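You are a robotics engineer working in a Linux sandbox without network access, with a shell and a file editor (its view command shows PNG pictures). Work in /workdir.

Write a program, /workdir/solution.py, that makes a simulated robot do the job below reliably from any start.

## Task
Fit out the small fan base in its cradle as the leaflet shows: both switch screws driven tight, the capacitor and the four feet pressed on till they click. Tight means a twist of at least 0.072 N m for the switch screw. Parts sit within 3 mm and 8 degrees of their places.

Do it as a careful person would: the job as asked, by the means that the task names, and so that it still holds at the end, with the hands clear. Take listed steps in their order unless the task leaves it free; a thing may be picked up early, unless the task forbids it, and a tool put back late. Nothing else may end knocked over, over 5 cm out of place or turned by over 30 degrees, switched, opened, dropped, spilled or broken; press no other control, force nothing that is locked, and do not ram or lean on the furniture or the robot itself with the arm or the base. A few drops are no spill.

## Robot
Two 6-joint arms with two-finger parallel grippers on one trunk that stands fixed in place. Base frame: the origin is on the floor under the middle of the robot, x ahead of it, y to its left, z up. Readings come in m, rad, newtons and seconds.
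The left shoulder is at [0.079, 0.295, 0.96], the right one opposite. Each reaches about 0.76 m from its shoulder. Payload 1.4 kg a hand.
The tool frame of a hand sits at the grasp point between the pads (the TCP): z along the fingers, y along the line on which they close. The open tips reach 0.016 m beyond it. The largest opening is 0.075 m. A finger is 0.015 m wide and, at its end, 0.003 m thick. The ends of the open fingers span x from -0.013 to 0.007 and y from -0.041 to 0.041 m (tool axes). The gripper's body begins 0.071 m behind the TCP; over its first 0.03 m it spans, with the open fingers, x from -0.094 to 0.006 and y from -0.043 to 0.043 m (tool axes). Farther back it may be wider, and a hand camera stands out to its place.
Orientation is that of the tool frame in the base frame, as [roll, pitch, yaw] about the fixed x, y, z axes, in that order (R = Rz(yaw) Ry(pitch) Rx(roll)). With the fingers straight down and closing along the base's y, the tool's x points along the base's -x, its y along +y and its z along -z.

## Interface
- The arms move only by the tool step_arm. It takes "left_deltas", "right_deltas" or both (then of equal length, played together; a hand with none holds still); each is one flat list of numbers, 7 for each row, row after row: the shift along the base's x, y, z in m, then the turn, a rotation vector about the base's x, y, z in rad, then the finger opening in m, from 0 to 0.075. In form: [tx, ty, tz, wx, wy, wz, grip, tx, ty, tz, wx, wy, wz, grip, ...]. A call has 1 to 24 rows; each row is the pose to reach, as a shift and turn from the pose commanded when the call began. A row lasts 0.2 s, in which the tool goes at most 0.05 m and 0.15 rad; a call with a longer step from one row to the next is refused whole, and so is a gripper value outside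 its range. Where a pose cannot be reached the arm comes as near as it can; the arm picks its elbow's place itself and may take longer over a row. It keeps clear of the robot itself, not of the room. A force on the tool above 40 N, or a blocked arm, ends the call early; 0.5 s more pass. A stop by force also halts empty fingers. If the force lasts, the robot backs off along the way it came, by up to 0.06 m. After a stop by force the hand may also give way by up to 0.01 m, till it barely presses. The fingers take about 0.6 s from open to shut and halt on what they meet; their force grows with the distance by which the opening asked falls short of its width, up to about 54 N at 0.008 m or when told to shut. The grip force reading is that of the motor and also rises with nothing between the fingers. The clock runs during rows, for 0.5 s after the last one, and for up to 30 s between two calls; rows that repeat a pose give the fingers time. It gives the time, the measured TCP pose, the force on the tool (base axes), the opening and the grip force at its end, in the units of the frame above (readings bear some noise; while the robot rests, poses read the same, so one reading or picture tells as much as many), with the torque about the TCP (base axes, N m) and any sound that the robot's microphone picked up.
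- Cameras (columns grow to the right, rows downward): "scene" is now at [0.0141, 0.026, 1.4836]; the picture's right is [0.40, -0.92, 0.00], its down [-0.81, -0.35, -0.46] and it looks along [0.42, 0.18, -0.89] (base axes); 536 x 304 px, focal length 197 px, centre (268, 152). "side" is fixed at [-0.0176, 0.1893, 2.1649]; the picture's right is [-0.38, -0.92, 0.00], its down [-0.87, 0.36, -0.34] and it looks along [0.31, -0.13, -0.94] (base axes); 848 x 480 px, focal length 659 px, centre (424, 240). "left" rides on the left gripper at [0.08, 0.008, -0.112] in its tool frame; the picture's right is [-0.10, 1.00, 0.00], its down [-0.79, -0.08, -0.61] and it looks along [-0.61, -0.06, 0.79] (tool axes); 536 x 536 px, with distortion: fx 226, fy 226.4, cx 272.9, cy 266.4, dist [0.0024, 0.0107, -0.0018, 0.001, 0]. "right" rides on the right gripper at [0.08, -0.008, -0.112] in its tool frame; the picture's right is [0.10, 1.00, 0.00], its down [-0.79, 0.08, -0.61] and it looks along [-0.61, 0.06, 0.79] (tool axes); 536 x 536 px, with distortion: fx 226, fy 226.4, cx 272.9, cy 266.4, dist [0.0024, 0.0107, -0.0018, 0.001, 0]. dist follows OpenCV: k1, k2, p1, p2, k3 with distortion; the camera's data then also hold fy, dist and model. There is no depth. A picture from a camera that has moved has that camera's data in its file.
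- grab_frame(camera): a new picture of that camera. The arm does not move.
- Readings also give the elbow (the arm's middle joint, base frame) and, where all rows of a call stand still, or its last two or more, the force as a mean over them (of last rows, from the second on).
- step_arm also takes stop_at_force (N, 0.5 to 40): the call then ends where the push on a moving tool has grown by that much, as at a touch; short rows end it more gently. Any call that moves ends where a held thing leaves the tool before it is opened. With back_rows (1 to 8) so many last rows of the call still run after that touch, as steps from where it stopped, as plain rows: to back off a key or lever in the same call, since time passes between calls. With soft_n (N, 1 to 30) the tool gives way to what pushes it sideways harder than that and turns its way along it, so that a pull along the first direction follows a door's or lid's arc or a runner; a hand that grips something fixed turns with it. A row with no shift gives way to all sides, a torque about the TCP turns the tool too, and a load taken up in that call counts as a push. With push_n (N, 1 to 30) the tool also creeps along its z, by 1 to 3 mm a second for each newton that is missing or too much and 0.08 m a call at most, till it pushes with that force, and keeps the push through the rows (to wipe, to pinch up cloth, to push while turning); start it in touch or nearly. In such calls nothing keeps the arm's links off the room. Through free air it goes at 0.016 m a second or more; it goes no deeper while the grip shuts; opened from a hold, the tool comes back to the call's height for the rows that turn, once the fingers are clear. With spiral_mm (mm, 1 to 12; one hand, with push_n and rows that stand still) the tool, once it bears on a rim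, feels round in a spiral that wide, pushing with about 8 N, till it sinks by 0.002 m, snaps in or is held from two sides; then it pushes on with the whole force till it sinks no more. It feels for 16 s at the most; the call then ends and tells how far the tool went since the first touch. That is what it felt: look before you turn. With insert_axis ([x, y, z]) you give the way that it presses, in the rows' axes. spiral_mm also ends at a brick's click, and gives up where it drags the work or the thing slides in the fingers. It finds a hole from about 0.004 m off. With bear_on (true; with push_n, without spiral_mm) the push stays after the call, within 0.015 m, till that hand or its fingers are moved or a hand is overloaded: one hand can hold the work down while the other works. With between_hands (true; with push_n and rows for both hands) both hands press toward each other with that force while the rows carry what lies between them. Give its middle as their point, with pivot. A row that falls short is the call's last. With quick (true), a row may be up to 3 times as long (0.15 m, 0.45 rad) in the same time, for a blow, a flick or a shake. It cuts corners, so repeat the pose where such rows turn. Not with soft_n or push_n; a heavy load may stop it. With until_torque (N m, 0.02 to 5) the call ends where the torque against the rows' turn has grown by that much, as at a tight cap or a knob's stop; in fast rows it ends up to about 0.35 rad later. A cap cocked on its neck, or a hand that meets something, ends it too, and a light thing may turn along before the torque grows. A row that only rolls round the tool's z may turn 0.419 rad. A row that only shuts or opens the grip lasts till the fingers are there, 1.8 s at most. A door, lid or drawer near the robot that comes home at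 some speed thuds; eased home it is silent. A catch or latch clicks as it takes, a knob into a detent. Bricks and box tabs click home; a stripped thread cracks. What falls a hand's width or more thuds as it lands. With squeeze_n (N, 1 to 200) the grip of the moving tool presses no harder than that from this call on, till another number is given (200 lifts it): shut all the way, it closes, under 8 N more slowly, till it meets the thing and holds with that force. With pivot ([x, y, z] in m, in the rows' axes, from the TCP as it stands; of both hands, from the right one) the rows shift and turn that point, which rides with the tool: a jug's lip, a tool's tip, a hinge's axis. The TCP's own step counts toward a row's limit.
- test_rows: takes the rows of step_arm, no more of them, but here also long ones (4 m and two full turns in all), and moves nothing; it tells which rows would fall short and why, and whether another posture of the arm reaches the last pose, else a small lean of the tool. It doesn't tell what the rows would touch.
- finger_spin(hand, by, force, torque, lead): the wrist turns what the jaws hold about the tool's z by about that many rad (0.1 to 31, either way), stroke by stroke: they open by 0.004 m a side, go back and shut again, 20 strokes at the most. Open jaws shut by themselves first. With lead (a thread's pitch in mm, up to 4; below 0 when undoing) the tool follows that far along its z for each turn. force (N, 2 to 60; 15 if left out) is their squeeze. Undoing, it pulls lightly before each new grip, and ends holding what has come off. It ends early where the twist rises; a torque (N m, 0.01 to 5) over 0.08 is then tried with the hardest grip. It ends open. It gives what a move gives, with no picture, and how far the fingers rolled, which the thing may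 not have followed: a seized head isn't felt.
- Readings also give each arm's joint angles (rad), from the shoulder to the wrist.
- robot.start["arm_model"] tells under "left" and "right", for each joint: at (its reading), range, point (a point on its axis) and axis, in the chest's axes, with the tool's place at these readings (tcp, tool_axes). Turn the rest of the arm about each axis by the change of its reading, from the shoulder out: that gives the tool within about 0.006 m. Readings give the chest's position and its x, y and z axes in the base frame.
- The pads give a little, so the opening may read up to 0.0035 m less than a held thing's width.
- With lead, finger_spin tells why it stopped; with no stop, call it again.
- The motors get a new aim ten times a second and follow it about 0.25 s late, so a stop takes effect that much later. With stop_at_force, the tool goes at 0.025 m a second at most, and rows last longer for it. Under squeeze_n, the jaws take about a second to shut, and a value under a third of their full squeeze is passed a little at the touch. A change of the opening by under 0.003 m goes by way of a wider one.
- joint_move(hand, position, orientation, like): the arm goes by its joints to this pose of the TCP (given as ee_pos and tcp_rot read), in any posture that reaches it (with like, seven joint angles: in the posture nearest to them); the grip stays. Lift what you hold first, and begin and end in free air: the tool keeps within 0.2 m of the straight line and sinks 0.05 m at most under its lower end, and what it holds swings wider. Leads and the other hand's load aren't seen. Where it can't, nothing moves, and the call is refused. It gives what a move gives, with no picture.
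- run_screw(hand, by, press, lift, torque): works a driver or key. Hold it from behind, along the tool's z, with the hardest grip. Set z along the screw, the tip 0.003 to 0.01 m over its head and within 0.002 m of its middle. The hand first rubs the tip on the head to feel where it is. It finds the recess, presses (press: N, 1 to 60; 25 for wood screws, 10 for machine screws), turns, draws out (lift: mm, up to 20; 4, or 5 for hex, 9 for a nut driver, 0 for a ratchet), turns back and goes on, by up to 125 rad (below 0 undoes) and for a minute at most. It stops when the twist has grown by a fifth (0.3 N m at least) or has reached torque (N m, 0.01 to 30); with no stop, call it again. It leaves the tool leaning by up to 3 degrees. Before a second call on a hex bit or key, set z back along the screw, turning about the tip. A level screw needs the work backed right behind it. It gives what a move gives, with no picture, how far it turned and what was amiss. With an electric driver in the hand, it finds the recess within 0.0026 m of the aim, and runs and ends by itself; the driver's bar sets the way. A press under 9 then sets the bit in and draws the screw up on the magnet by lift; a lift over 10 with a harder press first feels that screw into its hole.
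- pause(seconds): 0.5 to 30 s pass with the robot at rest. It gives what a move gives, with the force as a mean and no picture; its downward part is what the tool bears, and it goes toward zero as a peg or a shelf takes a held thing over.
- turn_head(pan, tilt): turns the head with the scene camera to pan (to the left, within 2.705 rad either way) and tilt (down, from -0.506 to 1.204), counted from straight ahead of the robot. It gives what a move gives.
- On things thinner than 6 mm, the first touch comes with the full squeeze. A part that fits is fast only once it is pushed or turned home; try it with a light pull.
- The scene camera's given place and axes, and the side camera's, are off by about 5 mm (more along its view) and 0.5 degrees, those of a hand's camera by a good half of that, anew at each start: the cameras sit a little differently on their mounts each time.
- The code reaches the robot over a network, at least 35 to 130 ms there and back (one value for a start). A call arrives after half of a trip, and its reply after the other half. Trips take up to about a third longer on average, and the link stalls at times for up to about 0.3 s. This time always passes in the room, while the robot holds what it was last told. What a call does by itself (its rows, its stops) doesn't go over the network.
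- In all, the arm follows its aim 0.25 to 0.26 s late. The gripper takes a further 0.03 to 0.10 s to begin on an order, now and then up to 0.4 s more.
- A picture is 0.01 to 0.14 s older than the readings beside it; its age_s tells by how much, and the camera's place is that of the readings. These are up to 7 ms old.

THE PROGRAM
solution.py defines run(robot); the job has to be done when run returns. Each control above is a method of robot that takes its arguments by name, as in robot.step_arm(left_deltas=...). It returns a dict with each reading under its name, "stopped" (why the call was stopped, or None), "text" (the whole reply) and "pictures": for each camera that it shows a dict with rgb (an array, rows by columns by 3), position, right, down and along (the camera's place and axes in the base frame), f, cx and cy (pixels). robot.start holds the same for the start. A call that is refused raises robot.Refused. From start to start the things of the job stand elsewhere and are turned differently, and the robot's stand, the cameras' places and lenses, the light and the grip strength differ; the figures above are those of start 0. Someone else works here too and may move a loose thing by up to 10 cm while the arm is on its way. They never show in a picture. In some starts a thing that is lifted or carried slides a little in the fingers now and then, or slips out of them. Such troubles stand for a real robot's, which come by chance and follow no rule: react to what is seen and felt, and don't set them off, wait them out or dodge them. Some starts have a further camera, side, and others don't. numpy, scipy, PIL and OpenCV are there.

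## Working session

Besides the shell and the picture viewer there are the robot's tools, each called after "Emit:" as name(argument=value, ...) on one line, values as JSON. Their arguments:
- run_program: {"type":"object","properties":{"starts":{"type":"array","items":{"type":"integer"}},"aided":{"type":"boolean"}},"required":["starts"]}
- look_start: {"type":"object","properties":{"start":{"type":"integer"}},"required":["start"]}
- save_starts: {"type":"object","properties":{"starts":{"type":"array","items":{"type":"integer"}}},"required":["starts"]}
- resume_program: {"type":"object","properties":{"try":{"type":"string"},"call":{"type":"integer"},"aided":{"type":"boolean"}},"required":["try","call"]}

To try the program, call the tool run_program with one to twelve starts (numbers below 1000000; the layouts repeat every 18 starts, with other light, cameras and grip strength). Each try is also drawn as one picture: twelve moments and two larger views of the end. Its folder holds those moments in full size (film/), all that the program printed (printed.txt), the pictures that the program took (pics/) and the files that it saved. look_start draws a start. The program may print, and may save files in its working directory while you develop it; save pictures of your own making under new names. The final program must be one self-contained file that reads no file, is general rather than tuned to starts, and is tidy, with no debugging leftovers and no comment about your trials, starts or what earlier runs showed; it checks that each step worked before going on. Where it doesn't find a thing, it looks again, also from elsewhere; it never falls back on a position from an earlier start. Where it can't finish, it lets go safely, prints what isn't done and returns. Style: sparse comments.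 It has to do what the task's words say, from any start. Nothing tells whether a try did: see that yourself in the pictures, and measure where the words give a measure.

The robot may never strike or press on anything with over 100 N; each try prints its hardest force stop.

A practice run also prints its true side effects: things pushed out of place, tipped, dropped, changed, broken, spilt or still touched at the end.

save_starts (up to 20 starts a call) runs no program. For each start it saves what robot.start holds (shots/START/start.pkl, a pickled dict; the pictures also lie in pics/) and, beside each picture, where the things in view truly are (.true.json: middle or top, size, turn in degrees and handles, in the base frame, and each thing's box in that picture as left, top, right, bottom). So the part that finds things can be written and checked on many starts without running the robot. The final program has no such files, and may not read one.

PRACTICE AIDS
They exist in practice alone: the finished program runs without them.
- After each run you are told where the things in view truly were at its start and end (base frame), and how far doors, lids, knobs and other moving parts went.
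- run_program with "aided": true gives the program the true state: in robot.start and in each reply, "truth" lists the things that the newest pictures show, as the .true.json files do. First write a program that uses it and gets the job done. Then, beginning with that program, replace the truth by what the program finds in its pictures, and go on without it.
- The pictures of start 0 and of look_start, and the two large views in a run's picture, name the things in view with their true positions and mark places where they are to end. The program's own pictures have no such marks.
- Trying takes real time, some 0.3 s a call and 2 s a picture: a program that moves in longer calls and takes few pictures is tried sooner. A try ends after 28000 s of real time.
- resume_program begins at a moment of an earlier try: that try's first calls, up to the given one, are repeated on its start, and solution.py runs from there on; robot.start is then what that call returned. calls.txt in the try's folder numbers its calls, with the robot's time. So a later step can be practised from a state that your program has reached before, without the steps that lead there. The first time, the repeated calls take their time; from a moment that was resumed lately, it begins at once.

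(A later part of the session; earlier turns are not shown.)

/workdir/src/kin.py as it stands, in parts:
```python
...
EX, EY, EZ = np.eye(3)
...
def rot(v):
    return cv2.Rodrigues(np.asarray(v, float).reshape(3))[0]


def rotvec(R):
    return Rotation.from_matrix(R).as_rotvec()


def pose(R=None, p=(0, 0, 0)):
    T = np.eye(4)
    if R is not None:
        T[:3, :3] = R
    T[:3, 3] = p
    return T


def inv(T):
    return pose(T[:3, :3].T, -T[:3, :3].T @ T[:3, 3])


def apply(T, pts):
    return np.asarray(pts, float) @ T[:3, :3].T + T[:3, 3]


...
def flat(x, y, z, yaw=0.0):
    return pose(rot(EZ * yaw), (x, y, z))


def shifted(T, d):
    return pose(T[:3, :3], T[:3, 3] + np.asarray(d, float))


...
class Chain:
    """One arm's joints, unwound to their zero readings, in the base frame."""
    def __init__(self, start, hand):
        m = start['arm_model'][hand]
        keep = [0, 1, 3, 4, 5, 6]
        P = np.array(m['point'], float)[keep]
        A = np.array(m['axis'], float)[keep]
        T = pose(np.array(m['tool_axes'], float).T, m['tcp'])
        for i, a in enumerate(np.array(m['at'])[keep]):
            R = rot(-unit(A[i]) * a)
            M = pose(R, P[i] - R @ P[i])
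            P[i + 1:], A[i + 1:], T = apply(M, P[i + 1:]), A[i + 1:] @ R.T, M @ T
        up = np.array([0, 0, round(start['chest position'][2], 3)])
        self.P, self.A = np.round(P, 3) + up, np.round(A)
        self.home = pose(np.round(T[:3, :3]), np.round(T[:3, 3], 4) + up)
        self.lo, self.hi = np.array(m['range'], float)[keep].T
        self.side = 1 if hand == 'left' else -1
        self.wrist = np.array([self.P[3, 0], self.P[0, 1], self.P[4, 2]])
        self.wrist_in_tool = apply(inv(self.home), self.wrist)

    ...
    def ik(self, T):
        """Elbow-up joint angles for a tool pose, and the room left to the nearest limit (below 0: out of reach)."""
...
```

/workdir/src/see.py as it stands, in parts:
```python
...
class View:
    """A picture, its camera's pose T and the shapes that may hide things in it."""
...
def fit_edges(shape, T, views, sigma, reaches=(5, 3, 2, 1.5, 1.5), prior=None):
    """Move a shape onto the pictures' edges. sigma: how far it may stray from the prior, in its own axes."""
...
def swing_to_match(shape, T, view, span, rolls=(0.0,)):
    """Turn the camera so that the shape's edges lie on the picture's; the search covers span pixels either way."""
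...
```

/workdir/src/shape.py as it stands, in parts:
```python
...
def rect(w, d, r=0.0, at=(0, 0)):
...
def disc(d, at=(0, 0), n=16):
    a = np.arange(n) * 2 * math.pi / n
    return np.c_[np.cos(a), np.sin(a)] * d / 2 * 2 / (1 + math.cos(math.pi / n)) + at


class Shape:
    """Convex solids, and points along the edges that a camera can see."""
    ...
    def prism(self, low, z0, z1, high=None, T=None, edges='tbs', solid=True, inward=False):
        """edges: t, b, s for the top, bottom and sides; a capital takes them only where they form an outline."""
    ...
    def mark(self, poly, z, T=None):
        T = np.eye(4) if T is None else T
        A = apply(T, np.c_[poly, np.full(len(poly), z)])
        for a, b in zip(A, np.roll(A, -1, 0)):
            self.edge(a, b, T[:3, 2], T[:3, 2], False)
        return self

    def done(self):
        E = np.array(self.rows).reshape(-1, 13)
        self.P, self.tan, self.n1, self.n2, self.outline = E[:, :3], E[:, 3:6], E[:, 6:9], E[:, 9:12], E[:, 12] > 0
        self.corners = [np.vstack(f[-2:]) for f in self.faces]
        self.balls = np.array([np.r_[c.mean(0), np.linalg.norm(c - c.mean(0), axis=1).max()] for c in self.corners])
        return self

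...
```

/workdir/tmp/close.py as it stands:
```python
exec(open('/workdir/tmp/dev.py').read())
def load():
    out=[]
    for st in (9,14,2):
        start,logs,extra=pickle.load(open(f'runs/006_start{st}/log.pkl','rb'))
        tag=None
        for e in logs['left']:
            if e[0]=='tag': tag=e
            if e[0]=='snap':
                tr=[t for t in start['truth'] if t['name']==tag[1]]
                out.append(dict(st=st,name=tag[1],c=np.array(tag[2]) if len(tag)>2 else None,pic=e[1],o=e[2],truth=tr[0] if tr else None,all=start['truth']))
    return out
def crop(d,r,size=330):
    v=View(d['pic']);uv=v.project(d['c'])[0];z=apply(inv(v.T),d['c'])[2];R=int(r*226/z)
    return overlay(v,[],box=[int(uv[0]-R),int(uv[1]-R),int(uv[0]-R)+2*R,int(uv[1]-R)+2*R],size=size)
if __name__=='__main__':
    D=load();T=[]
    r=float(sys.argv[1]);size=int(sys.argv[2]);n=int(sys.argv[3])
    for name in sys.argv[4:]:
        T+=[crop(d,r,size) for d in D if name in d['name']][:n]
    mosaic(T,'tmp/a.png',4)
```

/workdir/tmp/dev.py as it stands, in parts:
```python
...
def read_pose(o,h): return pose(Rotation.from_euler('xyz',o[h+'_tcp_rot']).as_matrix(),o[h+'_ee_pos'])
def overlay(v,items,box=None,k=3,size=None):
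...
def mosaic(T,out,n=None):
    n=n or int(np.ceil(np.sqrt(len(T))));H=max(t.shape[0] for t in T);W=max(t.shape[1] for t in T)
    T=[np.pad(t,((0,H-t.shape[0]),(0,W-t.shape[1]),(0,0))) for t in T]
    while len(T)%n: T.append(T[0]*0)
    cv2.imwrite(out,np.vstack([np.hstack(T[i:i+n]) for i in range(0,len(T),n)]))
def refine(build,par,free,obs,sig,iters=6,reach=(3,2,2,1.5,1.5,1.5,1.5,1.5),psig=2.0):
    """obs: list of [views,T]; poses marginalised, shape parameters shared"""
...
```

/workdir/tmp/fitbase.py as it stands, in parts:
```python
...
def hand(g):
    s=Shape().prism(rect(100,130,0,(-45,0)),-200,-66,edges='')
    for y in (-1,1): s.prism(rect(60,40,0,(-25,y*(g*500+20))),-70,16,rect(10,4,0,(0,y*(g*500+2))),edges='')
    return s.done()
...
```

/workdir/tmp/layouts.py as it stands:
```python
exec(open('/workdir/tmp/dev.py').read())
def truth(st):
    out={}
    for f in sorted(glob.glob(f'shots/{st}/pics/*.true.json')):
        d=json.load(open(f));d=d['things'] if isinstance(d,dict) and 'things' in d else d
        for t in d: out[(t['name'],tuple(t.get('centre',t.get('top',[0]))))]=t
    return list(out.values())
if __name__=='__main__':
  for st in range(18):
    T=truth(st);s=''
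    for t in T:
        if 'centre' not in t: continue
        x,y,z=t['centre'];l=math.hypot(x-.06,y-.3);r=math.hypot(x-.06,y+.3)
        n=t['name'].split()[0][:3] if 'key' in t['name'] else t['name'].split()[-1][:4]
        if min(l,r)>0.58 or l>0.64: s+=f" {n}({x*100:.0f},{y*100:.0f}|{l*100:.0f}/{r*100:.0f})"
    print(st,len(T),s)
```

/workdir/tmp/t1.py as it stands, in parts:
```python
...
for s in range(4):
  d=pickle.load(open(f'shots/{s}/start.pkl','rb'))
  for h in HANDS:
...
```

View /workdir/tmp/a.png

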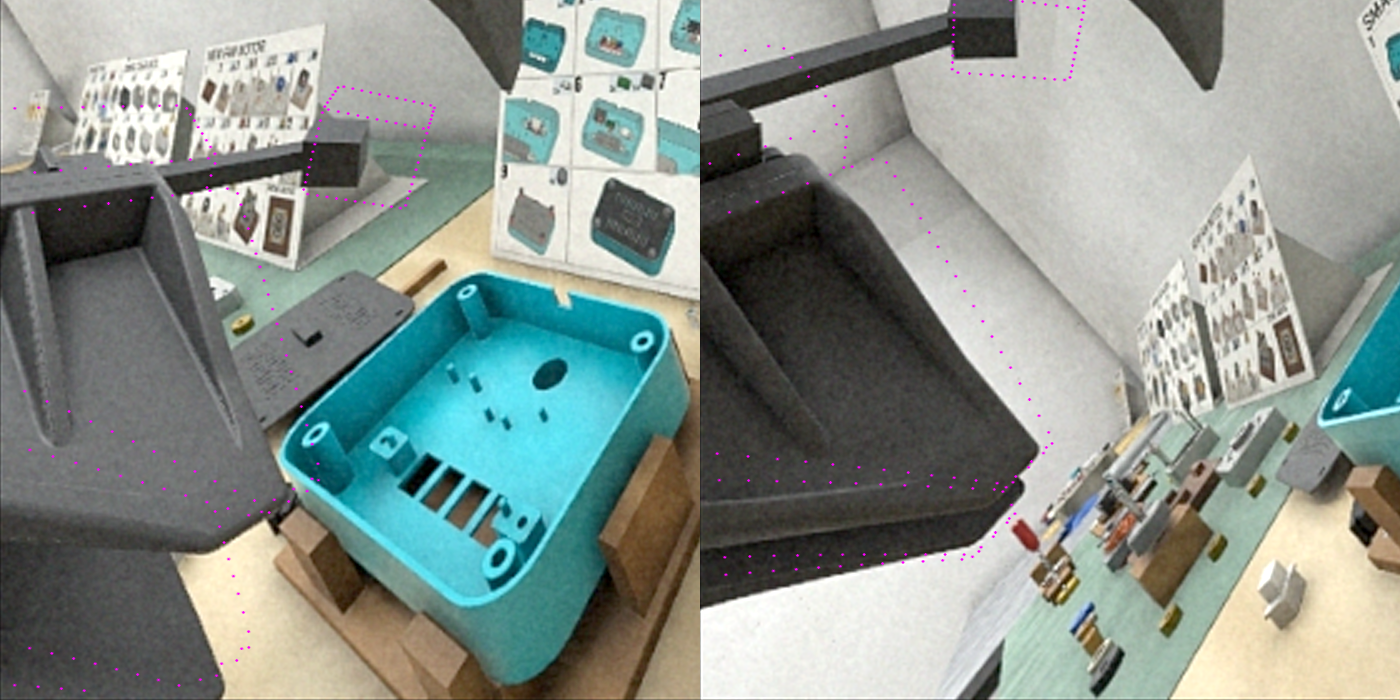

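```bash
cd /workdir && cat > tmp/fitparts.py <<'E'
exec(open('/workdir/tmp/close.py').read().split("if __name__")[0])
from fitb import hand
LYING=pose(rot(-EX*math.pi/2))
def key(p):
    return Shape(1.5).prism(rect(p['bw'],p['bd']),0,p['z1'],edges='bs').prism(rect(23,p['fd']),p['z1'],p['z2']).prism(rect(p['sw'],p['sd']),p['z2'],p['z3']).done()
def switch(p):
    s=Shape(2).prism(rect(p['w'],p['l']),p['z0'],p['z1']).prism(rect(p['ew'],138,p['r']),0,p['ez'],edges='tB')
    for k in (-1,1): s.mark(disc(p['d1'],(0,k*p['y1']),12),p['ez']).mark(disc(p['d2'],(0,k*p['y2']),12),p['ez'])
    return s.done()
def weight(p):
    s=Shape(2).prism(rect(p['w'],44,p['r']),0,p['h'])
    for k in (-1,1): s.mark(disc(p['d'],(0,k*p['y']),12),p['h'])
    return s.done()
def terminal(p):
    s=Shape(1.5).prism(rect(p['w'],32,p['r']),0,p['h'])
    for k in (-1,1):
        s.mark(disc(p['d'],(0,k*p['y']),12),p['h'])
        for j in (-1,0,1): s.mark(disc(p['dd'],(k*p['dx'],j*p['dy']),8),p['dz'])
    return s.done()
def grommet(p):
    s=Shape(1.5)
    for k in (-1,1): s.prism(rect((p['w']-p['g'])/2,22,0,(k*(p['w']+p['g'])/4,0)),0,p['h'])
    s.prism(rect(p['g'],p['c']),0,p['h'])
    s.rows=[r for r in s.rows if not (abs(abs(r[0])*2e3-p['g'])<0.01 and abs(r[1])*2e3<p['c']-0.01)]
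    return s.done()
def capacitor(p):
    s=Shape(2).prism(rect(p['w'],64,p['r']),0,p['t']);T=shifted(LYING,(0,0,p['z']))
    s.prism(disc(p['D'],n=24),-p['l'],p['l'],T=T,edges='S')
    for k in (-1,1):
        s.mark(disc(p['d'],(0,k*p['y']),12),p['t']);U=T@pose(rot(EX*math.pi*(k<0)))
        s.prism(disc(p['D'],n=24),p['l'],p['l2'],disc(p['D2'],n=24),T=U,edges='tB')
        for b in ('b1','b2'):
            n=len(s.rows);s.prism(disc(p['D']+0.1,n=24),p[b]-1,p[b],T=U,edges='t',solid=False)
            for r in s.rows[n:]: r[6:9]=r[9:12]
    return s.done()
def foot(p):
    return Shape(1.5).prism(disc(p['s'],n=12),0,p['z1'],edges='BS').prism(disc(20,n=24),p['z1'],p['z2'],edges='BST').prism(disc(20,n=24),p['z2'],p['z3'],disc(p['d'],n=24),edges='tS').done()
def screw(p):
    return Shape(1).prism(disc(p['s'],n=12),0,p['z1'],edges='BS').prism(disc(p['D'],n=16),p['z1'],p['z2'],edges='BST').prism(disc(p['D'],n=16),p['z2'],16,disc(p['d'],n=16),edges='TS').done()
def plate(p):
    s=Shape(4).prism(rect(p['w'],193,p['r']),0,p['t'],edges='TB').prism(rect(p['hw'],p['hl']),p['t'],p['hz'])
    for a in (-1,1):
        for b in (-1,1): s.mark(disc(p['d'],(a*p['x'],b*p['y']),12),p['t'])
    return s.done()
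def driver(p):
    s=Shape(2).prism(disc(p['s'],n=12),44,p['z0'],edges='S').prism(disc(p['d0'],n=16),p['z0'],p['z1'],disc(p['D'],n=16),edges='BST').prism(disc(p['D'],n=16),p['z1'],p['z2'],edges='BST').prism(disc(p['D'],n=16),p['z2'],p['z3'],disc(p['d3'],n=16),edges='tS')
    return s.done()
M={'key':(key,dict(bw=19.6,bd=15.6,z1=14,z2=16,fd=19,sw=14,sd=10,z3=26)),
'piano switch':(switch,dict(w=28,l=96,z0=0,z1=16,ew=18,r=3,ez=2,d1=4.6,y1=61,d2=4,y2=52)),
'weight':(weight,dict(w=34,r=4,h=18,d=4.6,y=12)),
'terminal':(terminal,dict(w=16,r=2,h=13,d=4.4,y=8,dd=3.4,dx=4.5,dy=12.5,dz=14)),
'grommet':(grommet,dict(w=13,g=3.6,h=15,c=15)),
'capacitor':(capacitor,dict(w=22,r=4,t=4,z=15,D=24,l=20,l2=22,D2=22,d=4.6,y=27,b1=14,b2=17)),
'foot':(foot,dict(s=5.8,z1=11,z2=20,z3=24,d=17)),
'screw':(screw,dict(s=4,z1=12,z2=14.5,D=9,d=7)),
'vented':(plate,dict(w=143,r=22,t=3,hw=10,hl=40,hz=12,d=6.6,x=56,y=81))}
if __name__=='__main__':
  D=load();ims=[]
  for name in sys.argv[1:]:
    build,par=M[name];S=build(par);obs=[]
    for d in D:
        if name not in d['name']: continue
        t=d['truth'];v=View(d['pic']);C=inv(v.told)@read_pose(d['o'],'left');H=hand(d['o']['left_finger_gap'])
        T=flat(*t['centre'][:2],t['centre'][2]-t['size'][2]/2,math.radians(t['yaw']+90))
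        v.hiders=[(H,v.T@C,0.002)]
        v.T=swing_to_match(S,T,v,45,(-0.05,0,0.05));v.hiders=[(H,v.T@C,0.002)]
        f=fit_edges(S,T,[v],[.01]*3+[.06]*3,reaches=(6,5,4,3,2,2))
        print(round(f.share,2),end=' ')
        if f.share>0.3 and f.count>40: obs.append([[v],f.T])
    print()
    for rep in range(2):
        par=refine(build,par,list(par),obs,[.01]*3+[.06]*3,iters=6);S=build(par)
        sh=[fit_edges(S,o[1],o[0],[.01]*3+[.06]*3).share for o in obs];print(np.array(sh))
        obs=[o[:2] for o,s in zip(obs,sh) if s>0.75*max(sh)]
    ims+=[overlay(o[0][0],[(S,o[1])],size=380) for o in obs[::max(1,len(obs)//2)][:2]]
  mosaic(ims,'tmp/a.png',4)
E
sed -i 's/^from fitb import hand/exec(open("tmp\/fitbase.py").read().split("if __name__")[0])/' tmp/fitparts.py
time python tmp/fitparts.py key "piano switch" weight terminal grommet capacitor foot screw
```

```text
0.45 0.57 0.43 0.53 0.7 0.57 0.67 0.65 0.54 0.54 0.53 0.54 0.5 0.43 0.39 0.42 0.5 0.47 0.59 0.7 0.7 0.58 0.61 0.5 
rms,share [0.26 0.76] bw=19.85(0.07) bd=16.02(0.07) z1=13.17(0.07) z2=13.20(0.07) fd=19.09(0.04) sw=13.64(0.03) sd=11.57(0.04) z3=24.60(0.09)
[0.74 0.84 0.84 0.83 0.8  0.79 0.85 0.82 0.53 0.75 0.89 0.81 0.89 0.82 0.8  0.81 0.76 0.54 0.87 0.85 0.91 0.85 0.77 0.78]
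rms,share [0.22 0.82] bw=20.16(0.05) bd=16.16(0.06) z1=12.88(0.06) z2=12.89(0.06) fd=19.05(0.04) sw=13.65(0.03) sd=11.68(0.04) z3=24.35(0.08)
[0.73 0.84 0.84 0.82 0.77 0.81 0.85 0.81 0.74 0.88 0.83 0.87 0.84 0.8  0.81 0.8  0.87 0.85 0.91 0.86 0.76 0.8 ]
0.82 0.89 0.87 0.79 0.7 0.7 0.7 0.8 0.86 0.98 0.97 0.88 
rms,share [0.16 0.87] w=28.07(0.13) l=94.93(0.27) z0=0.16(0.11) z1=15.69(0.13) ew=18.82(0.13) r=3.00(0.26) ez=2.96(0.10) d1=6.03(0.14) y1=60.85(0.12) d2=4.68(0.16) y2=50.14(0.13)
[0.9  0.9  0.91 0.86 0.85 0.85 0.85 0.82 0.94 0.99 0.98 0.98]
rms,share [0.14 0.95] w=27.38(0.11) l=91.57(0.15) z0=0.25(0.11) z1=15.57(0.11) ew=18.22(0.11) r=3.13(0.20) ez=2.94(0.09) d1=5.87(0.10) y1=60.99(0.09) d2=4.54(0.15) y2=50.51(0.12)
[0.91 0.99 0.99 0.9  0.92 0.97 0.94 0.92 0.98 1.   0.94 0.98]
0.91 0.86 0.89 0.99 0.95 0.63 0.91 0.96 0.77 0.9 0.72 0.72 
rms,share [0.13 0.88] w=34.06(0.08) r=4.20(0.12) h=17.94(0.12) d=5.64(0.07) y=12.01(0.05)
[0.92 0.99 0.92 1.   0.95 0.63 0.96 0.95 0.8  0.89 0.72 0.78]
rms,share [0.13 0.92] w=34.07(0.08) r=4.19(0.12) h=17.94(0.12) d=5.68(0.07) y=12.01(0.05)
[0.92 0.99 0.92 1.   0.95 0.97 0.95 0.8  0.89 0.8 ]
0.47 0.73 0.85 0.88 0.0 0.85 0.81 0.0 0.84 0.75 0.78 0.79 
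rms,share [0.21 0.86] w=15.86(0.06) r=2.26(0.10) h=13.63(0.16) d=4.65(0.05) y=7.98(0.04) dd=3.54(0.05) dx=3.97(0.03) dy=12.94(0.05) dz=14.74(0.17)
[0.52 0.81 0.94 0.94 0.89 0.83 0.94 0.9  0.94 0.96]
rms,share [0.21 0.9 ] w=15.88(0.06) r=2.24(0.11) h=13.73(0.17) d=4.66(0.05) y=7.98(0.04) dd=3.55(0.05) dx=3.98(0.03) dy=12.94(0.06) dz=14.84(0.18)
[0.81 0.94 0.94 0.89 0.83 0.93 0.91 0.93 0.96]
0.84 0.84 0.8 0.82 0.0 0.0 0.0 0.87 0.72 0.88 0.84 0.8 
rms,share [0.18 0.86] w=13.44(0.06) g=3.25(0.05) h=14.31(0.12) c=13.74(0.13)
[0.85 0.85 0.8  0.83 0.84 0.84 0.88 0.87 0.99]
rms,share [0.18 0.86] w=13.46(0.06) g=3.25(0.05) h=14.29(0.12) c=13.72(0.13)
[0.86 0.85 0.8  0.83 0.84 0.84 0.87 0.87 0.99]
0.61 0.64 0.78 0.53 0.64 0.59 0.0 0.68 0.57 0.48 0.55 0.83 
rms,share [0.21 0.81] w=22.16(0.11) r=6.81(0.17) t=3.54(0.08) z=13.79(0.10) D=24.02(0.05) l=20.03(0.04) l2=21.00(0.04) D2=21.97(0.12) d=4.67(0.06) y=26.94(0.06) b1=13.47(0.03) b2=16.01(0.03)
[0.9  0.87 0.92 0.8  0.77 0.6  0.87 0.84 0.79 0.77 0.83]
rms,share [0.2  0.84] w=22.22(0.12) r=6.85(0.17) t=3.48(0.09) z=13.68(0.11) D=24.02(0.05) l=20.04(0.05) l2=21.01(0.04) D2=21.97(0.13) d=4.68(0.06) y=26.94(0.06) b1=13.48(0.03) b2=16.02(0.03)
[0.9  0.87 0.92 0.8  0.76 0.87 0.84 0.79 0.78 0.85]
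0.71 0.76 0.74 0.68 0.0 0.78 0.0 0.32 0.8 0.89 0.65 0.85 
rms,share [0.22 0.79] s=6.16(0.48) z1=10.74(0.41) z2=20.28(0.43) z3=23.20(0.43) d=16.43(0.13)
[0.78 0.92 0.89 0.83 0.78 0.43 0.94 0.88 0.62 0.88]
rms,share [0.2  0.86] s=6.04(0.56) z1=10.75(0.46) z2=20.32(0.48) z3=23.19(0.48) d=16.47(0.14)
[0.75 0.94 0.89 0.84 0.75 0.94 0.88 0.88]
0.62 0.7 0.79 0.71 0.79 0.82 0.92 0.87 0.67 0.52 0.73 0.69 
rms,share [0.25 0.79] s=5.04(0.10) z1=11.98(0.23) z2=14.33(0.25) D=8.99(0.16) d=7.01(0.42)
[0.63 0.9  0.66 0.76 1.   0.93 0.95 0.95 0.74 0.63 0.84 0.84]
rms,share [0.22 0.86] s=5.13(0.12) z1=12.08(0.26) z2=14.12(0.30) D=9.13(0.19) d=6.94(0.47)
[0.91 0.71 0.98 0.93 0.95 0.95 0.6  0.81]
real	0m38.960s
user	0m35.709s
sys	0m1.401s
```

View /workdir/tmp/a.png

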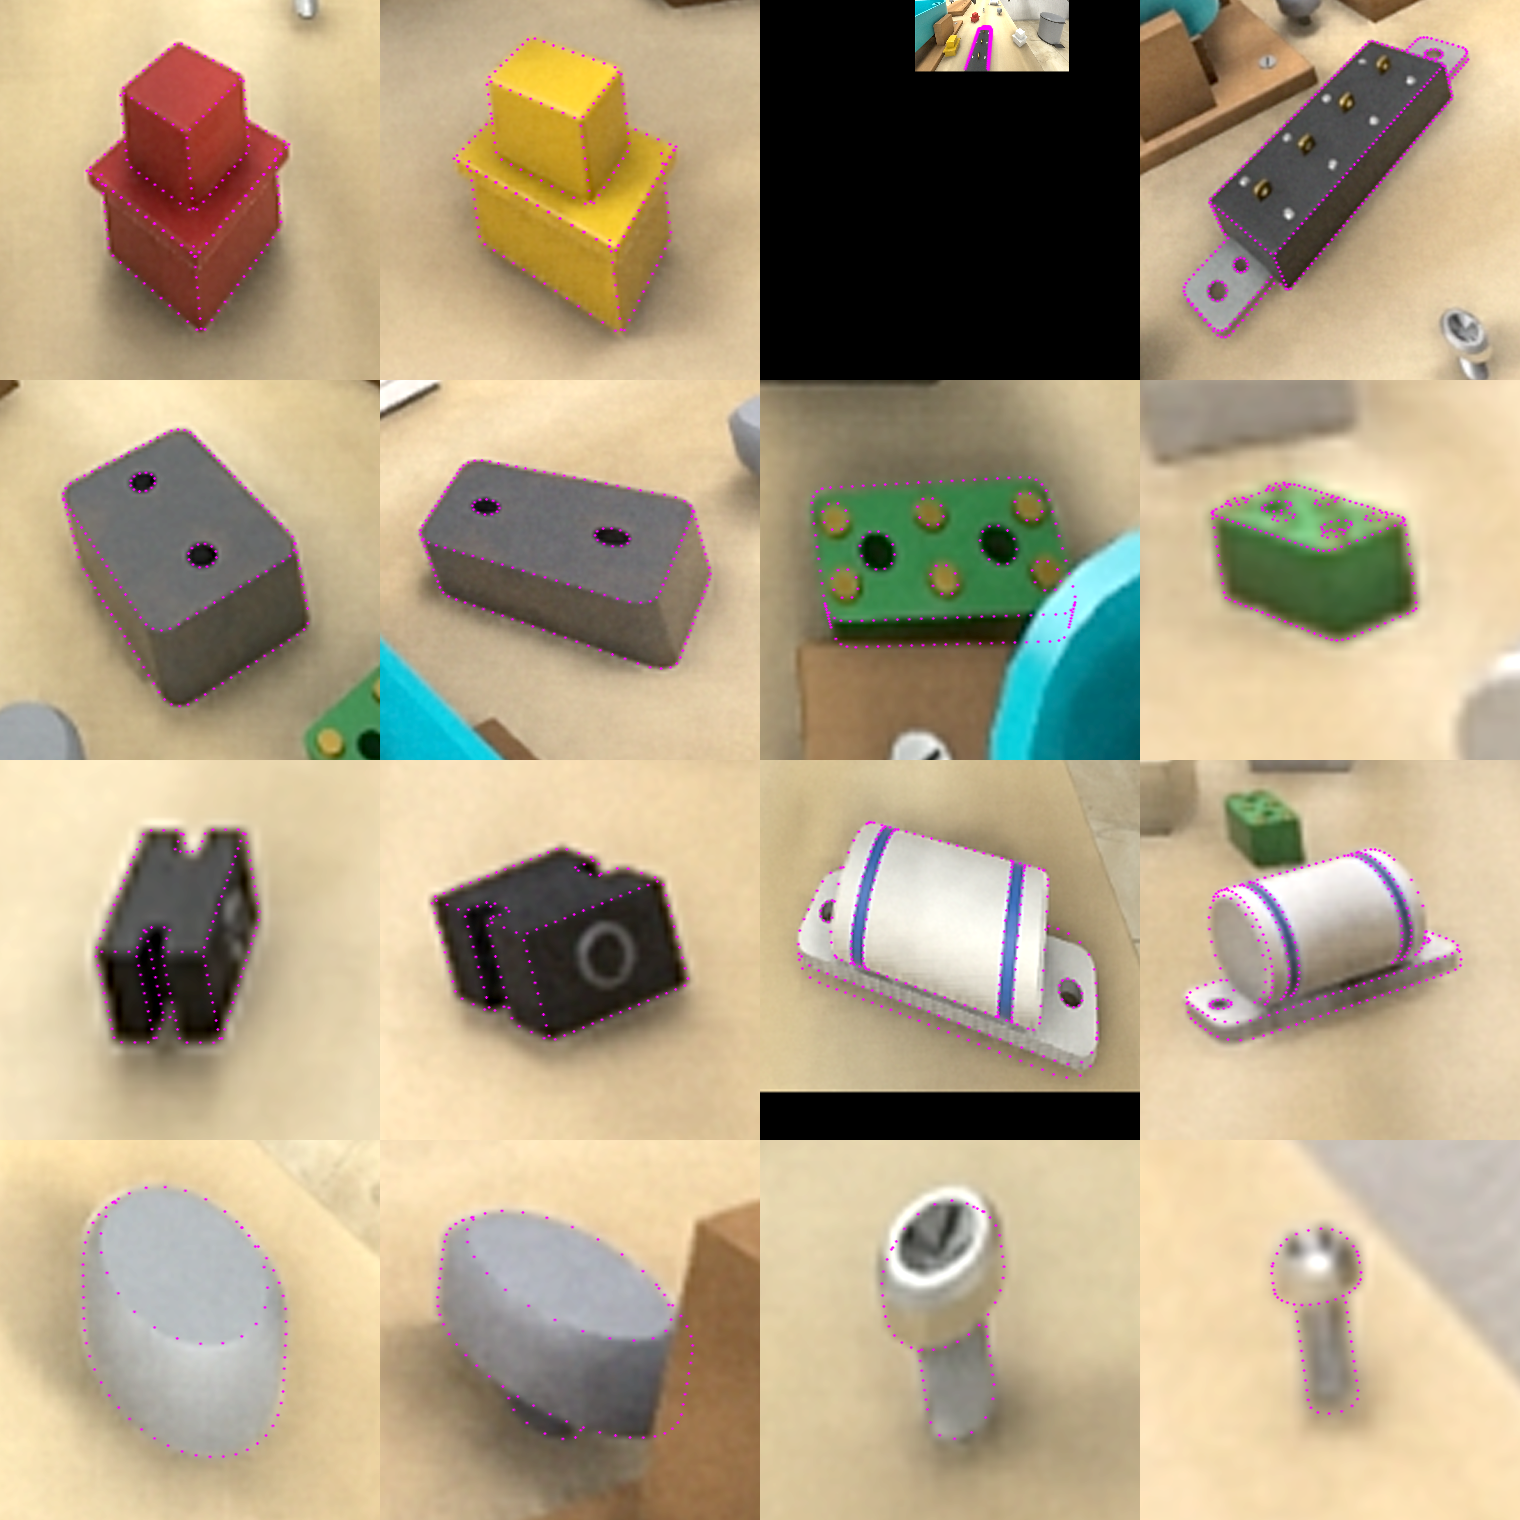

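```bash
cd /workdir && python - <<'E'
s=open('tmp/fitparts.py').read()
s=s.replace("dict(bw=19.6,bd=15.6,z1=14,z2=16,fd=19,sw=14,sd=10,z3=26)","dict(bw=20,bd=16,z1=12.5,z2=14.5,fd=19,sw=14,sd=12,z3=26)")
s=s.replace("dict(w=22,r=4,t=4,z=15,D=24,l=20,l2=22,D2=22,d=4.6,y=27,b1=14,b2=17)","dict(w=20,r=4,t=3,z=15,D=24,l=20,l2=21,D2=22,d=4.6,y=27,b1=13.5,b2=16)")
s=s.replace("dict(w=28,l=96,z0=0,z1=16,ew=18,r=3,ez=2,d1=4.6,y1=61,d2=4,y2=52)","dict(w=28,l=92,z0=0,z1=16,ew=18,r=3,ez=3,d1=5.8,y1=61,d2=4.6,y2=51)")
s=s.replace("dict(w=13,g=3.6,h=15,c=15)","dict(w=13,g=3.6,h=15,c=14)")
s=s.replace("t['centre'][2]-t['size'][2]/2,math.radians(t['yaw']+90))","t['centre'][2]-t['size'][2]/2,math.radians(t['yaw']+90))")
s=s.replace("[.01]*3+[.06]*3,reaches=(6,5,4,3,2,2))","[.01]*3+[.06]*3,reaches=(10,8,6,5,4,3,2,2))")
s=s.replace("iters=6);S=build(par)","iters=6,reach=(1.5,)*8);S=build(par)")
open('tmp/fitparts.py','w').write(s)
E
time python tmp/fitparts.py key "piano switch" capacitor vented
```

```text
0.63 0.77 0.63 0.76 0.77 0.72 0.84 0.79 0.71 0.61 0.64 0.68 0.68 0.66 0.61 0.62 0.71 0.67 0.63 0.85 0.72 0.7 0.72 0.6 
rms,share [0.22 0.79] bw=20.24(0.06) bd=16.22(0.06) z1=11.06(0.07) z2=12.99(0.06) fd=19.06(0.04) sw=13.67(0.03) sd=11.70(0.04) z3=24.54(0.08)
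[0.75 0.84 0.79 0.81 0.79 0.79 0.84 0.83 0.71 0.76 0.78 0.77 0.86 0.79 0.73 0.79 0.77 0.71 0.79 0.81 0.93 0.81 0.78 0.72]
rms,share [0.22 0.79] bw=20.24(0.06) bd=16.22(0.06) z1=11.02(0.07) z2=12.98(0.06) fd=19.05(0.04) sw=13.67(0.03) sd=11.69(0.04) z3=24.52(0.08)
[0.76 0.84 0.79 0.81 0.8  0.8  0.84 0.83 0.72 0.76 0.78 0.76 0.86 0.8  0.74 0.8  0.77 0.71 0.8  0.81 0.92 0.82 0.79 0.74]
0.9 0.99 0.99 0.88 0.84 0.89 0.92 0.92 0.96 1.0 0.97 0.98 
rms,share [0.15 0.95] w=27.36(0.11) l=91.56(0.15) z0=0.26(0.11) z1=15.60(0.11) ew=18.21(0.11) r=3.15(0.20) ez=2.94(0.09) d1=5.87(0.10) y1=60.99(0.09) d2=4.54(0.15) y2=50.51(0.12)
[0.91 0.99 0.99 0.9  0.93 0.97 0.94 0.93 0.98 1.   0.96 0.98]
rms,share [0.15 0.95] w=27.31(0.11) l=91.54(0.15) z0=0.24(0.11) z1=15.58(0.11) ew=18.18(0.11) r=3.16(0.20) ez=2.94(0.09) d1=5.86(0.10) y1=60.99(0.09) d2=4.54(0.15) y2=50.51(0.12)
[0.9  0.99 0.99 0.88 0.93 0.97 0.94 0.92 0.98 1.   0.95 0.98]
0.78 0.76 0.89 0.77 0.71 0.52 0.0 0.7 0.82 0.74 0.68 0.83 
rms,share [0.2  0.89] w=17.88(0.08) r=3.86(0.13) t=4.00(0.06) z=14.58(0.09) D=23.99(0.04) l=19.99(0.04) l2=20.98(0.04) D2=21.96(0.12) d=4.61(0.06) y=26.99(0.05) b1=13.45(0.02) b2=15.99(0.03)
[0.98 0.95 0.92 0.97 0.82 0.54 0.9  0.94 0.92 0.9  0.91]
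rms,share [0.19 0.92] w=17.93(0.09) r=3.85(0.13) t=3.97(0.06) z=14.46(0.10) D=24.00(0.04) l=20.00(0.04) l2=20.99(0.04) D2=21.96(0.13) d=4.61(0.06) y=26.99(0.05) b1=13.46(0.02) b2=16.00(0.03)
[0.98 0.95 0.92 0.97 0.82 0.9  0.94 0.92 0.9  0.91]
0.51 0.43 0.34 0.48 0.82 0.0 0.68 0.7 0.72 0.75 0.71 0.76 
rms,share [0.2  0.65] w=143.22(0.19) r=20.90(0.23) t=3.40(0.33) hw=11.13(0.19) hl=40.29(0.32) hz=12.22(0.31) d=7.46(0.10) x=55.97(0.10) y=81.19(0.10)
[0.46 0.4  0.37 0.51 0.83 0.68 0.71 0.83 0.74 0.81 0.85]
rms,share [0.17 0.8 ] w=143.27(0.21) r=20.91(0.24) t=3.51(0.35) hw=12.33(0.14) hl=40.13(0.38) hz=12.74(0.33) d=7.49(0.10) x=56.00(0.12) y=81.07(0.12)
[0.89 0.67 0.71 0.85 0.71 0.84 0.91]
real	0m26.639s
user	0m24.334s
sys	0m1.267s
```

View /workdir/tmp/a.png

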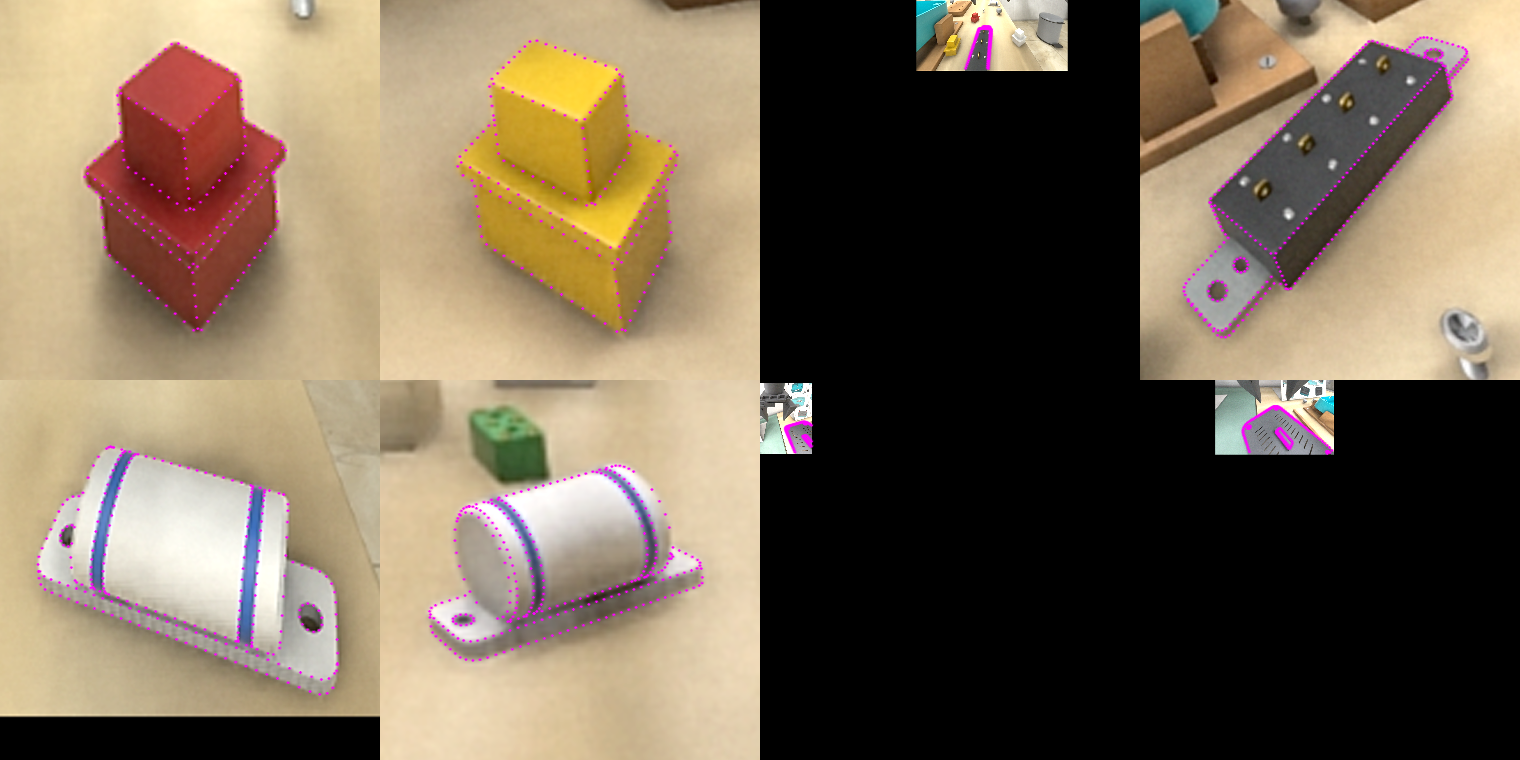

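```bash
cd /workdir
cat tmp/cal2.py; python tmp/cal2.py 2>&1 | tail -40
```

```text
exec(open('/workdir/tmp/dev.py').read())
D=[d for d in pickle.load(open('tmp/calib.pkl','rb')) if d['share']>0.8]
BASES={9:(0.371,0.499,45),14:(0.468,0.133,0),5:(0.615,0.046,0),16:(0.512,0.035,0)}
MASS=[(1,[0,0,0.13],1.47),(2,[-0.05,0,0.12],0.98),(3,[0,0,0.04],0.47),(4,[0,0,0],0.4),(5,None,0.6)]
def grav(c,q):
    F=c.frames(q);ax=np.array([M[:3,:3]@a for M,a in zip(F,c.A)]);at=np.array([apply(M,p) for M,p in zip(F,c.P)])
    tau=np.zeros(6)
    for i,off,m in MASS:
        x=apply(F[5]@c.home,[-0.04,0,-0.09]) if off is None else apply(F[i],(c.P[i] if i<4 else c.wrist)+off)
        tau[:i+1]+=np.sum(ax[:i+1]*np.cross(x-at[:i+1],[0,0,-9.81*m]),1)
    return tau
ims=[]
for st in (9,14,16,5):
    start=pickle.load(open(f'shots/{st}/start.pkl','rb'));h='left'
    E=[d for d in D if d['start']==st and d['hand']==h]
    c=Chain(start,h)
    Ts=[read_pose(d['o'],h) for d in E];Q=np.array([c.ik(T)[0] for T in Ts]);QC=np.array([c.ik(d['cmd'])[0] for d in E])
    M0=twist(np.array([untwist(inv(T)@d['told']) for T,d in zip(Ts,E)]).mean(0))
    G=np.array([grav(c,q) for q in Q]);x0,y0,a=BASES[st];S=np.sign(QC-Q)
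    def dq(x):
        B=flat(x0+x[0],y0+x[1],0.74,math.radians(a)+x[2])
        return np.array([c.ik(B@d['cam_in_base']@inv(M0@twist(x[3:9])))[0] for d in E])-Q
    Js=np.array([c.jacobian(q) for q in Q]);Js[:,3:]*=0.15
    x=np.zeros(9)
    for it in range(3):
        d0=dq(x);dd=np.array([(dq(x+1e-5*e)-d0)/1e-5 for e in np.eye(9)])
        feats=np.stack([np.ones_like(G),G,np.tanh(G/0.03),S],2)
        A=np.zeros((len(E),6,9+24));A[:,:,:9]=-dd.transpose(1,2,0)
        for j in range(6): A[:,j,9+4*j:13+4*j]=feats[:,j]
        AA=(Js@A).reshape(-1,33);bb=(Js@d0[...,None]).ravel();w=np.ones(len(bb))
        pri=np.r_[[1e-2]*3,[0.15]*3,[0.1]*3,[0.01]*24]
        for k in range(8):
            s=np.linalg.solve(AA.T@(AA*w[:,None])+np.diag(pri**2),AA.T@(w*bb)-pri**2*np.r_[x,np.zeros(24)]);r=bb-AA@s
            w=np.repeat(1/(1+(r.reshape(-1,6)**2).sum(1)/1e-3**2),6)
        x+=s[:9]
    print(st,x*1e3);print(s[9:].reshape(6,4).T*1e3);print(np.linalg.norm(r.reshape(-1,6),axis=1)*1e3)
    d0=dq(x)
    for j in range(6): ims.append(plot(G[:,j] if j else Q[:,0],d0[:,j]*1e3,f'st{st} j{j} vs grav',cols=S[:,j]>0,size=(270,220)))
mosaic(ims,'tmp/a.png',6)
9 [-12.09  -2.92  -1.47   1.68  -1.25  -2.89  -1.45   5.43   3.02]
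[[-0.08 -3.61 -4.67 42.28 -9.44 44.81]
 [ 0.    0.81  3.72  3.44 14.62 -0.  ]
 [ 0.   -3.61 -4.67  2.09  0.54 -0.37]
 [-2.78 -2.54 -0.64 -0.87 -1.08 -1.2 ]]
[1.17 0.9  0.59 0.63 0.24 0.59 0.92 0.73 0.4  1.37 1.08 0.44 0.5  0.89 0.44 1.52 1.92 1.92 0.99 0.52 1.7  0.45 0.46 0.87 0.71 0.72 0.61 0.55 0.3  1.7  0.39 1.17 0.45]
14 [-17.55   6.85  -1.14  -0.24  -2.9    0.66   2.07   1.32   1.05]
[[-1.54  3.48 -5.94 66.93  7.5   2.36]
 [ 0.    0.46  1.35  3.54 -4.05 -0.04]
 [ 0.    3.48 -5.94  3.13 -1.32 -0.99]
 [-2.76 -2.48 -0.04 -0.81 -2.46 -1.42]]
[0.82 1.03 1.07 2.3  1.19 0.99 0.88 2.84 1.44 0.65 0.89 0.76 1.65 1.61 9.41 2.13 2.57 1.   0.57 2.33 4.25 0.88 0.62 1.06 1.04 1.25 0.53 0.54 2.08]
16 [20.74  4.34 -2.83  3.17 -0.32 -2.34  0.16  0.91 -0.46]
[[  4.68   0.3   -4.46 -29.8   16.86   2.  ]
 [  0.     0.41  -1.32   6.86  -3.18   0.03]
 [  0.     0.3   -4.46 -29.8    0.91   1.4 ]
 [ -2.9   -0.97  -0.95  -1.01  -2.89  -2.25]]
[ 0.37  0.65  0.22  0.85  0.76  1.03  0.47  0.93  0.37  0.82  0.35  0.56  0.41  0.87  0.93  0.59  0.36  0.67  0.89  0.94 10.67  2.    0.21  0.3   0.75  0.47  0.27]
5 [-1.66 -3.01  0.74 -0.    0.01  0.28  3.84  3.27  2.94]
[[ -1.75  -0.25  -3.66   5.28  11.02 -32.21]
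 [  0.     0.38   1.5    3.84   8.8   -0.07]
 [  0.    -0.25  -3.66   5.28   0.58  -1.29]
 [ -2.66  -1.45  -0.16  -0.43  -1.75  -1.7 ]]
[1.11 0.53 0.63 0.79 0.97 0.66 0.48 0.58 0.6  0.48 1.33 0.32 0.29 0.53 1.31 0.88 0.8  0.35 0.53 0.49 0.51 0.24 0.49 1.59 0.74 0.32 0.77 0.72 0.39 0.46 0.45 0.57 0.59
 0.31 2.01 0.21]
```

```bash
cd /workdir && cat > tmp/lay2.py <<'E'
exec(open('/workdir/tmp/layouts.py').read().split("if __name__")[0])
BC={0:(575,120,0),1:(535,110,0),2:(442,428,45),3:(525,133,0),4:(517,143,0),5:(615,46,0),6:(515,190,0),7:(622,135,0),8:(572,137,0),9:(371,499,45),10:(617,94,0),11:(510,186,0),12:(513,89,0),13:(614,146,0),14:(465,140,0),15:(573,139,0),16:(512,35,0),17:(561,37,0)}
if __name__=='__main__':
  im=np.full((700,1100,3),255,np.uint8);f=lambda p:(int(500-p[1]*1000),int(300-p[0]*1000))
  cols={}
  for st in range(18):
    x,y,a=BC[st];B=flat(x*MM,y*MM,0.74,math.radians(a))
    for t in truth(st):
        if 'centre' not in t: continue
        p=apply(inv(B),t['centre']);n=t['name'].split()[-1]
        c={'key':(0,0,255),'switch':(0,0,0),'screw':(255,0,255),'foot':(255,0,0),'plate':(0,150,0),'rest':(0,150,150)}.get(n,(128,128,128))
        cv2.putText(im,n[:2]+str(st),f(p),0,0.35,c,1);cv2.circle(im,f(p),2,c,-1)
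  cv2.rectangle(im,f((0.075,0.1)),f((-0.075,-0.1)),(200,200,0),2)
  for a in range(-3,3):
    for b in range(-5,5): cv2.drawMarker(im,f((a/10,b/10)),(0,0,0),0,6)
  cv2.imwrite('tmp/a.png',im[100:650])
  print([[round(x,3) for x in pickle.load(open(f'shots/{s}/start.pkl','rb'))['chest position']] for s in range(0,18,3)])
E
python tmp/lay2.py
```

```text
[[0.0, -0.0, 0.96], [-0.0, 0.0, 0.96], [-0.0, -0.0, 0.96], [0.0, -0.0, 0.96], [-0.0, -0.0, 0.96], [-0.0, 0.0, 0.96]]
```

View /workdir/tmp/a.png

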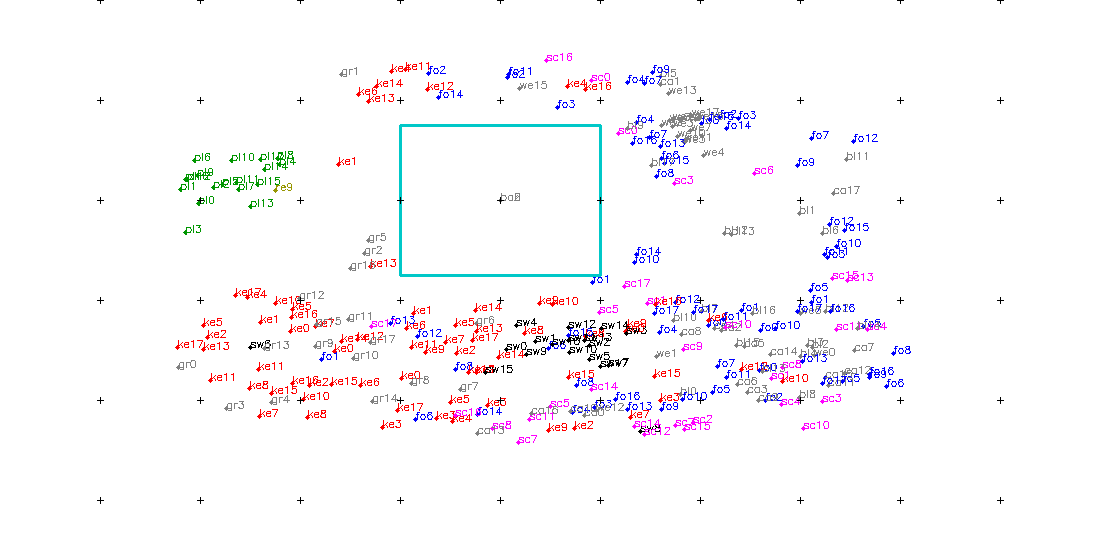

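```bash
cd /workdir && cat > tmp/b7.py <<'E'
exec(open('/workdir/tmp/fitbase.py').read().split("if __name__")[0])
par.update(r=25,t=2.7,zb=36,zf=39,zs=38.9,b=81,pd=14,ph=6.2,zp=76.7,bw=14,bl=23,by=56.4,bz=53.3,hd=4.8,hy=61,pitch=22,cd=23.4,cx=44)
S=build(par)
start,logs,extra=pickle.load(open('runs/007_start3/log.pkl','rb'))
c=Chain(start,'left');B=flat(0.525,0.133,0.74,0);out=[];prev=None
ex=[e for e in extra if e[0] in('ff','decay20')];k=0;qprev=None
for e in logs['left']:
    if e[0]!='snap': continue
    v=View(e[1]);tool=read_pose(e[2],'left');C=inv(v.told)@tool;H=hand(0.075)
    if prev is None:
        v.hiders=[(H,v.T@C,0.003)];v.T=swing_to_match(S,B,v,35,(-0.06,-0.03,0,0.03,0.06));M0=inv(C)
    else: v.T=tool@M0@prev
    v.hiders=[(H,v.T@C,0.003)]
    f=fit_edges(S,B,[v],[.02]*3+[.1]*3,reaches=(10,8,6,5,4,3,2,2,1.5,1.5) if prev is None else (3,2,2,1.5,1.5))
    cam=B@inv(f.T)@v.T
    if prev is None: prev=inv(tool@M0)@cam
    q=c.ik(tool)[0];tt=cam@inv(M0)
    print(ex[k][0],round(f.share,2),(tt-tool)[:3,3]*1e3,rotvec(tt[:3,:3]@tool[:3,:3].T)*1e3,'dq',(c.ik(tt)[0]-q)*1e3,np.sign(ex[k][1]-qprev).astype(int) if qprev is not None else '');qprev=ex[k][2];k+=1
E
python tmp/b7.py
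```

```text
ff 0.45 [ 12.21 -13.26   4.42] [ -8.01 -54.64  12.09] dq [ 21.69  16.22 -33.83 -32.09  26.32  26.1 ] 
ff 0.79 [13.45 -8.8   0.85] [-18.05 -69.38   5.03] dq [ 10.66  -4.22  14.48 -79.81  11.48  12.84] [-1  1 -1  1  1  1]
ff 0.46 [ 12.94 -11.19   3.14] [-10.96 -58.92   9.73] dq [ 16.67   9.68 -18.38 -47.12  20.76  20.69] [ 1 -1  1 -1 -1  1]
ff 0.61 [13.27 -9.76  1.8 ] [-22.04 -63.08   6.06] dq [ 10.16   1.44   1.45 -67.67   9.41  14.  ] [ 1 -1  1  1  1  1]
ff 0.82 [ 13.66 -11.22   0.86] [-12.7  -70.23   5.2 ] dq [ 17.16   2.8    2.9  -73.34  21.13  16.58] [-1  1  1 -1 -1  1]
ff 0.36 [ 14.45 -11.68   3.16] [-10.06 -40.74   6.62] dq [ 14.32  32.29 -61.1  -10.37  11.99  18.21] [-1 -1 -1  1  1 -1]
ff 0.69 [ 12.85 -10.66   1.69] [-14.72 -65.2    4.68] dq [ 15.44   1.64   3.87 -69.63  15.21  15.77] [-1  1 -1 -1  1 -1]
ff 0.78 [13.23 -9.42  1.21] [-16.95 -67.88   5.28] dq [ 12.04  -0.62   9.53 -76.16  15.58  12.77] [ 1 -1  1  1  1  1]
ff 0.83 [ 13.36 -11.2    0.9 ] [-11.81 -69.47   7.13] dq [ 17.4    3.21   2.73 -72.14  22.69  18.17] [-1  1  1 -1 -1 -1]
ff 0.81 [ 12.7  -12.04   1.46] [-12.12 -63.72   3.34] dq [ 18.71   7.47  -4.12 -64.58  20.39  15.56] [-1 -1  1 -1  1  1]
decay20 0.82 [ 13.2  -10.67   0.71] [-11.63 -65.3    5.76] dq [ 16.14   5.52  -0.55 -67.3   20.04  16.27] [-1  1 -1  1  1 -1]
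decay20 0.64 [13.08 -9.74  1.5 ] [-21.38 -68.73   5.08] dq [ 11.35  -3.96  11.66 -77.36  11.66  13.55] [ 1  1  1  1 -1 -1]
decay20 0.82 [ 13.36 -11.01   0.32] [-10.43 -68.4    7.97] dq [ 17.6    4.64   1.79 -71.04  23.78  19.06] [-1 -1 -1  1 -1  1]
decay20 0.82 [ 13.32 -10.75   0.77] [-13.45 -65.38   7.49] dq [ 15.48   6.26  -1.24 -67.66  20.03  17.28] [ 1 -1 -1 -1  1  1]
decay20 0.81 [ 13.32 -10.01   1.12] [-14.49 -67.26   5.88] dq [ 13.95   2.11   5.32 -73.07  18.14  14.42] [-1 -1 -1  1 -1  1]
decay20 0.8 [ 13.3  -10.63   0.98] [-13.02 -66.89   6.52] dq [ 15.54   4.3    1.72 -70.66  20.57  15.92] [ 1  1  1 -1 -1  1]
decay20 0.79 [ 13.23 -10.69   0.83] [-13.99 -66.89   6.14] dq [ 15.54   3.57   3.76 -72.29  18.81  16.18] [-1 -1 -1  1  1 -1]
decay20 0.65 [13.11 -9.54  0.95] [-19.44 -67.57   4.77] dq [ 11.48  -2.77  10.91 -76.59  12.15  13.2 ] [ 1  1  1  1 -1  1]
decay20 0.81 [ 13.04 -10.9    0.47] [-11.75 -66.96   6.22] dq [ 16.86   3.46   2.39 -69.78  20.73  17.63] [-1 -1 -1 -1  1 -1]
decay20 0.78 [13.31 -9.41  0.82] [-17.7  -69.67   5.7 ] dq [ 11.78  -2.19  12.31 -79.41  16.35  12.9 ] [ 1 -1 -1 -1 -1  1]
```

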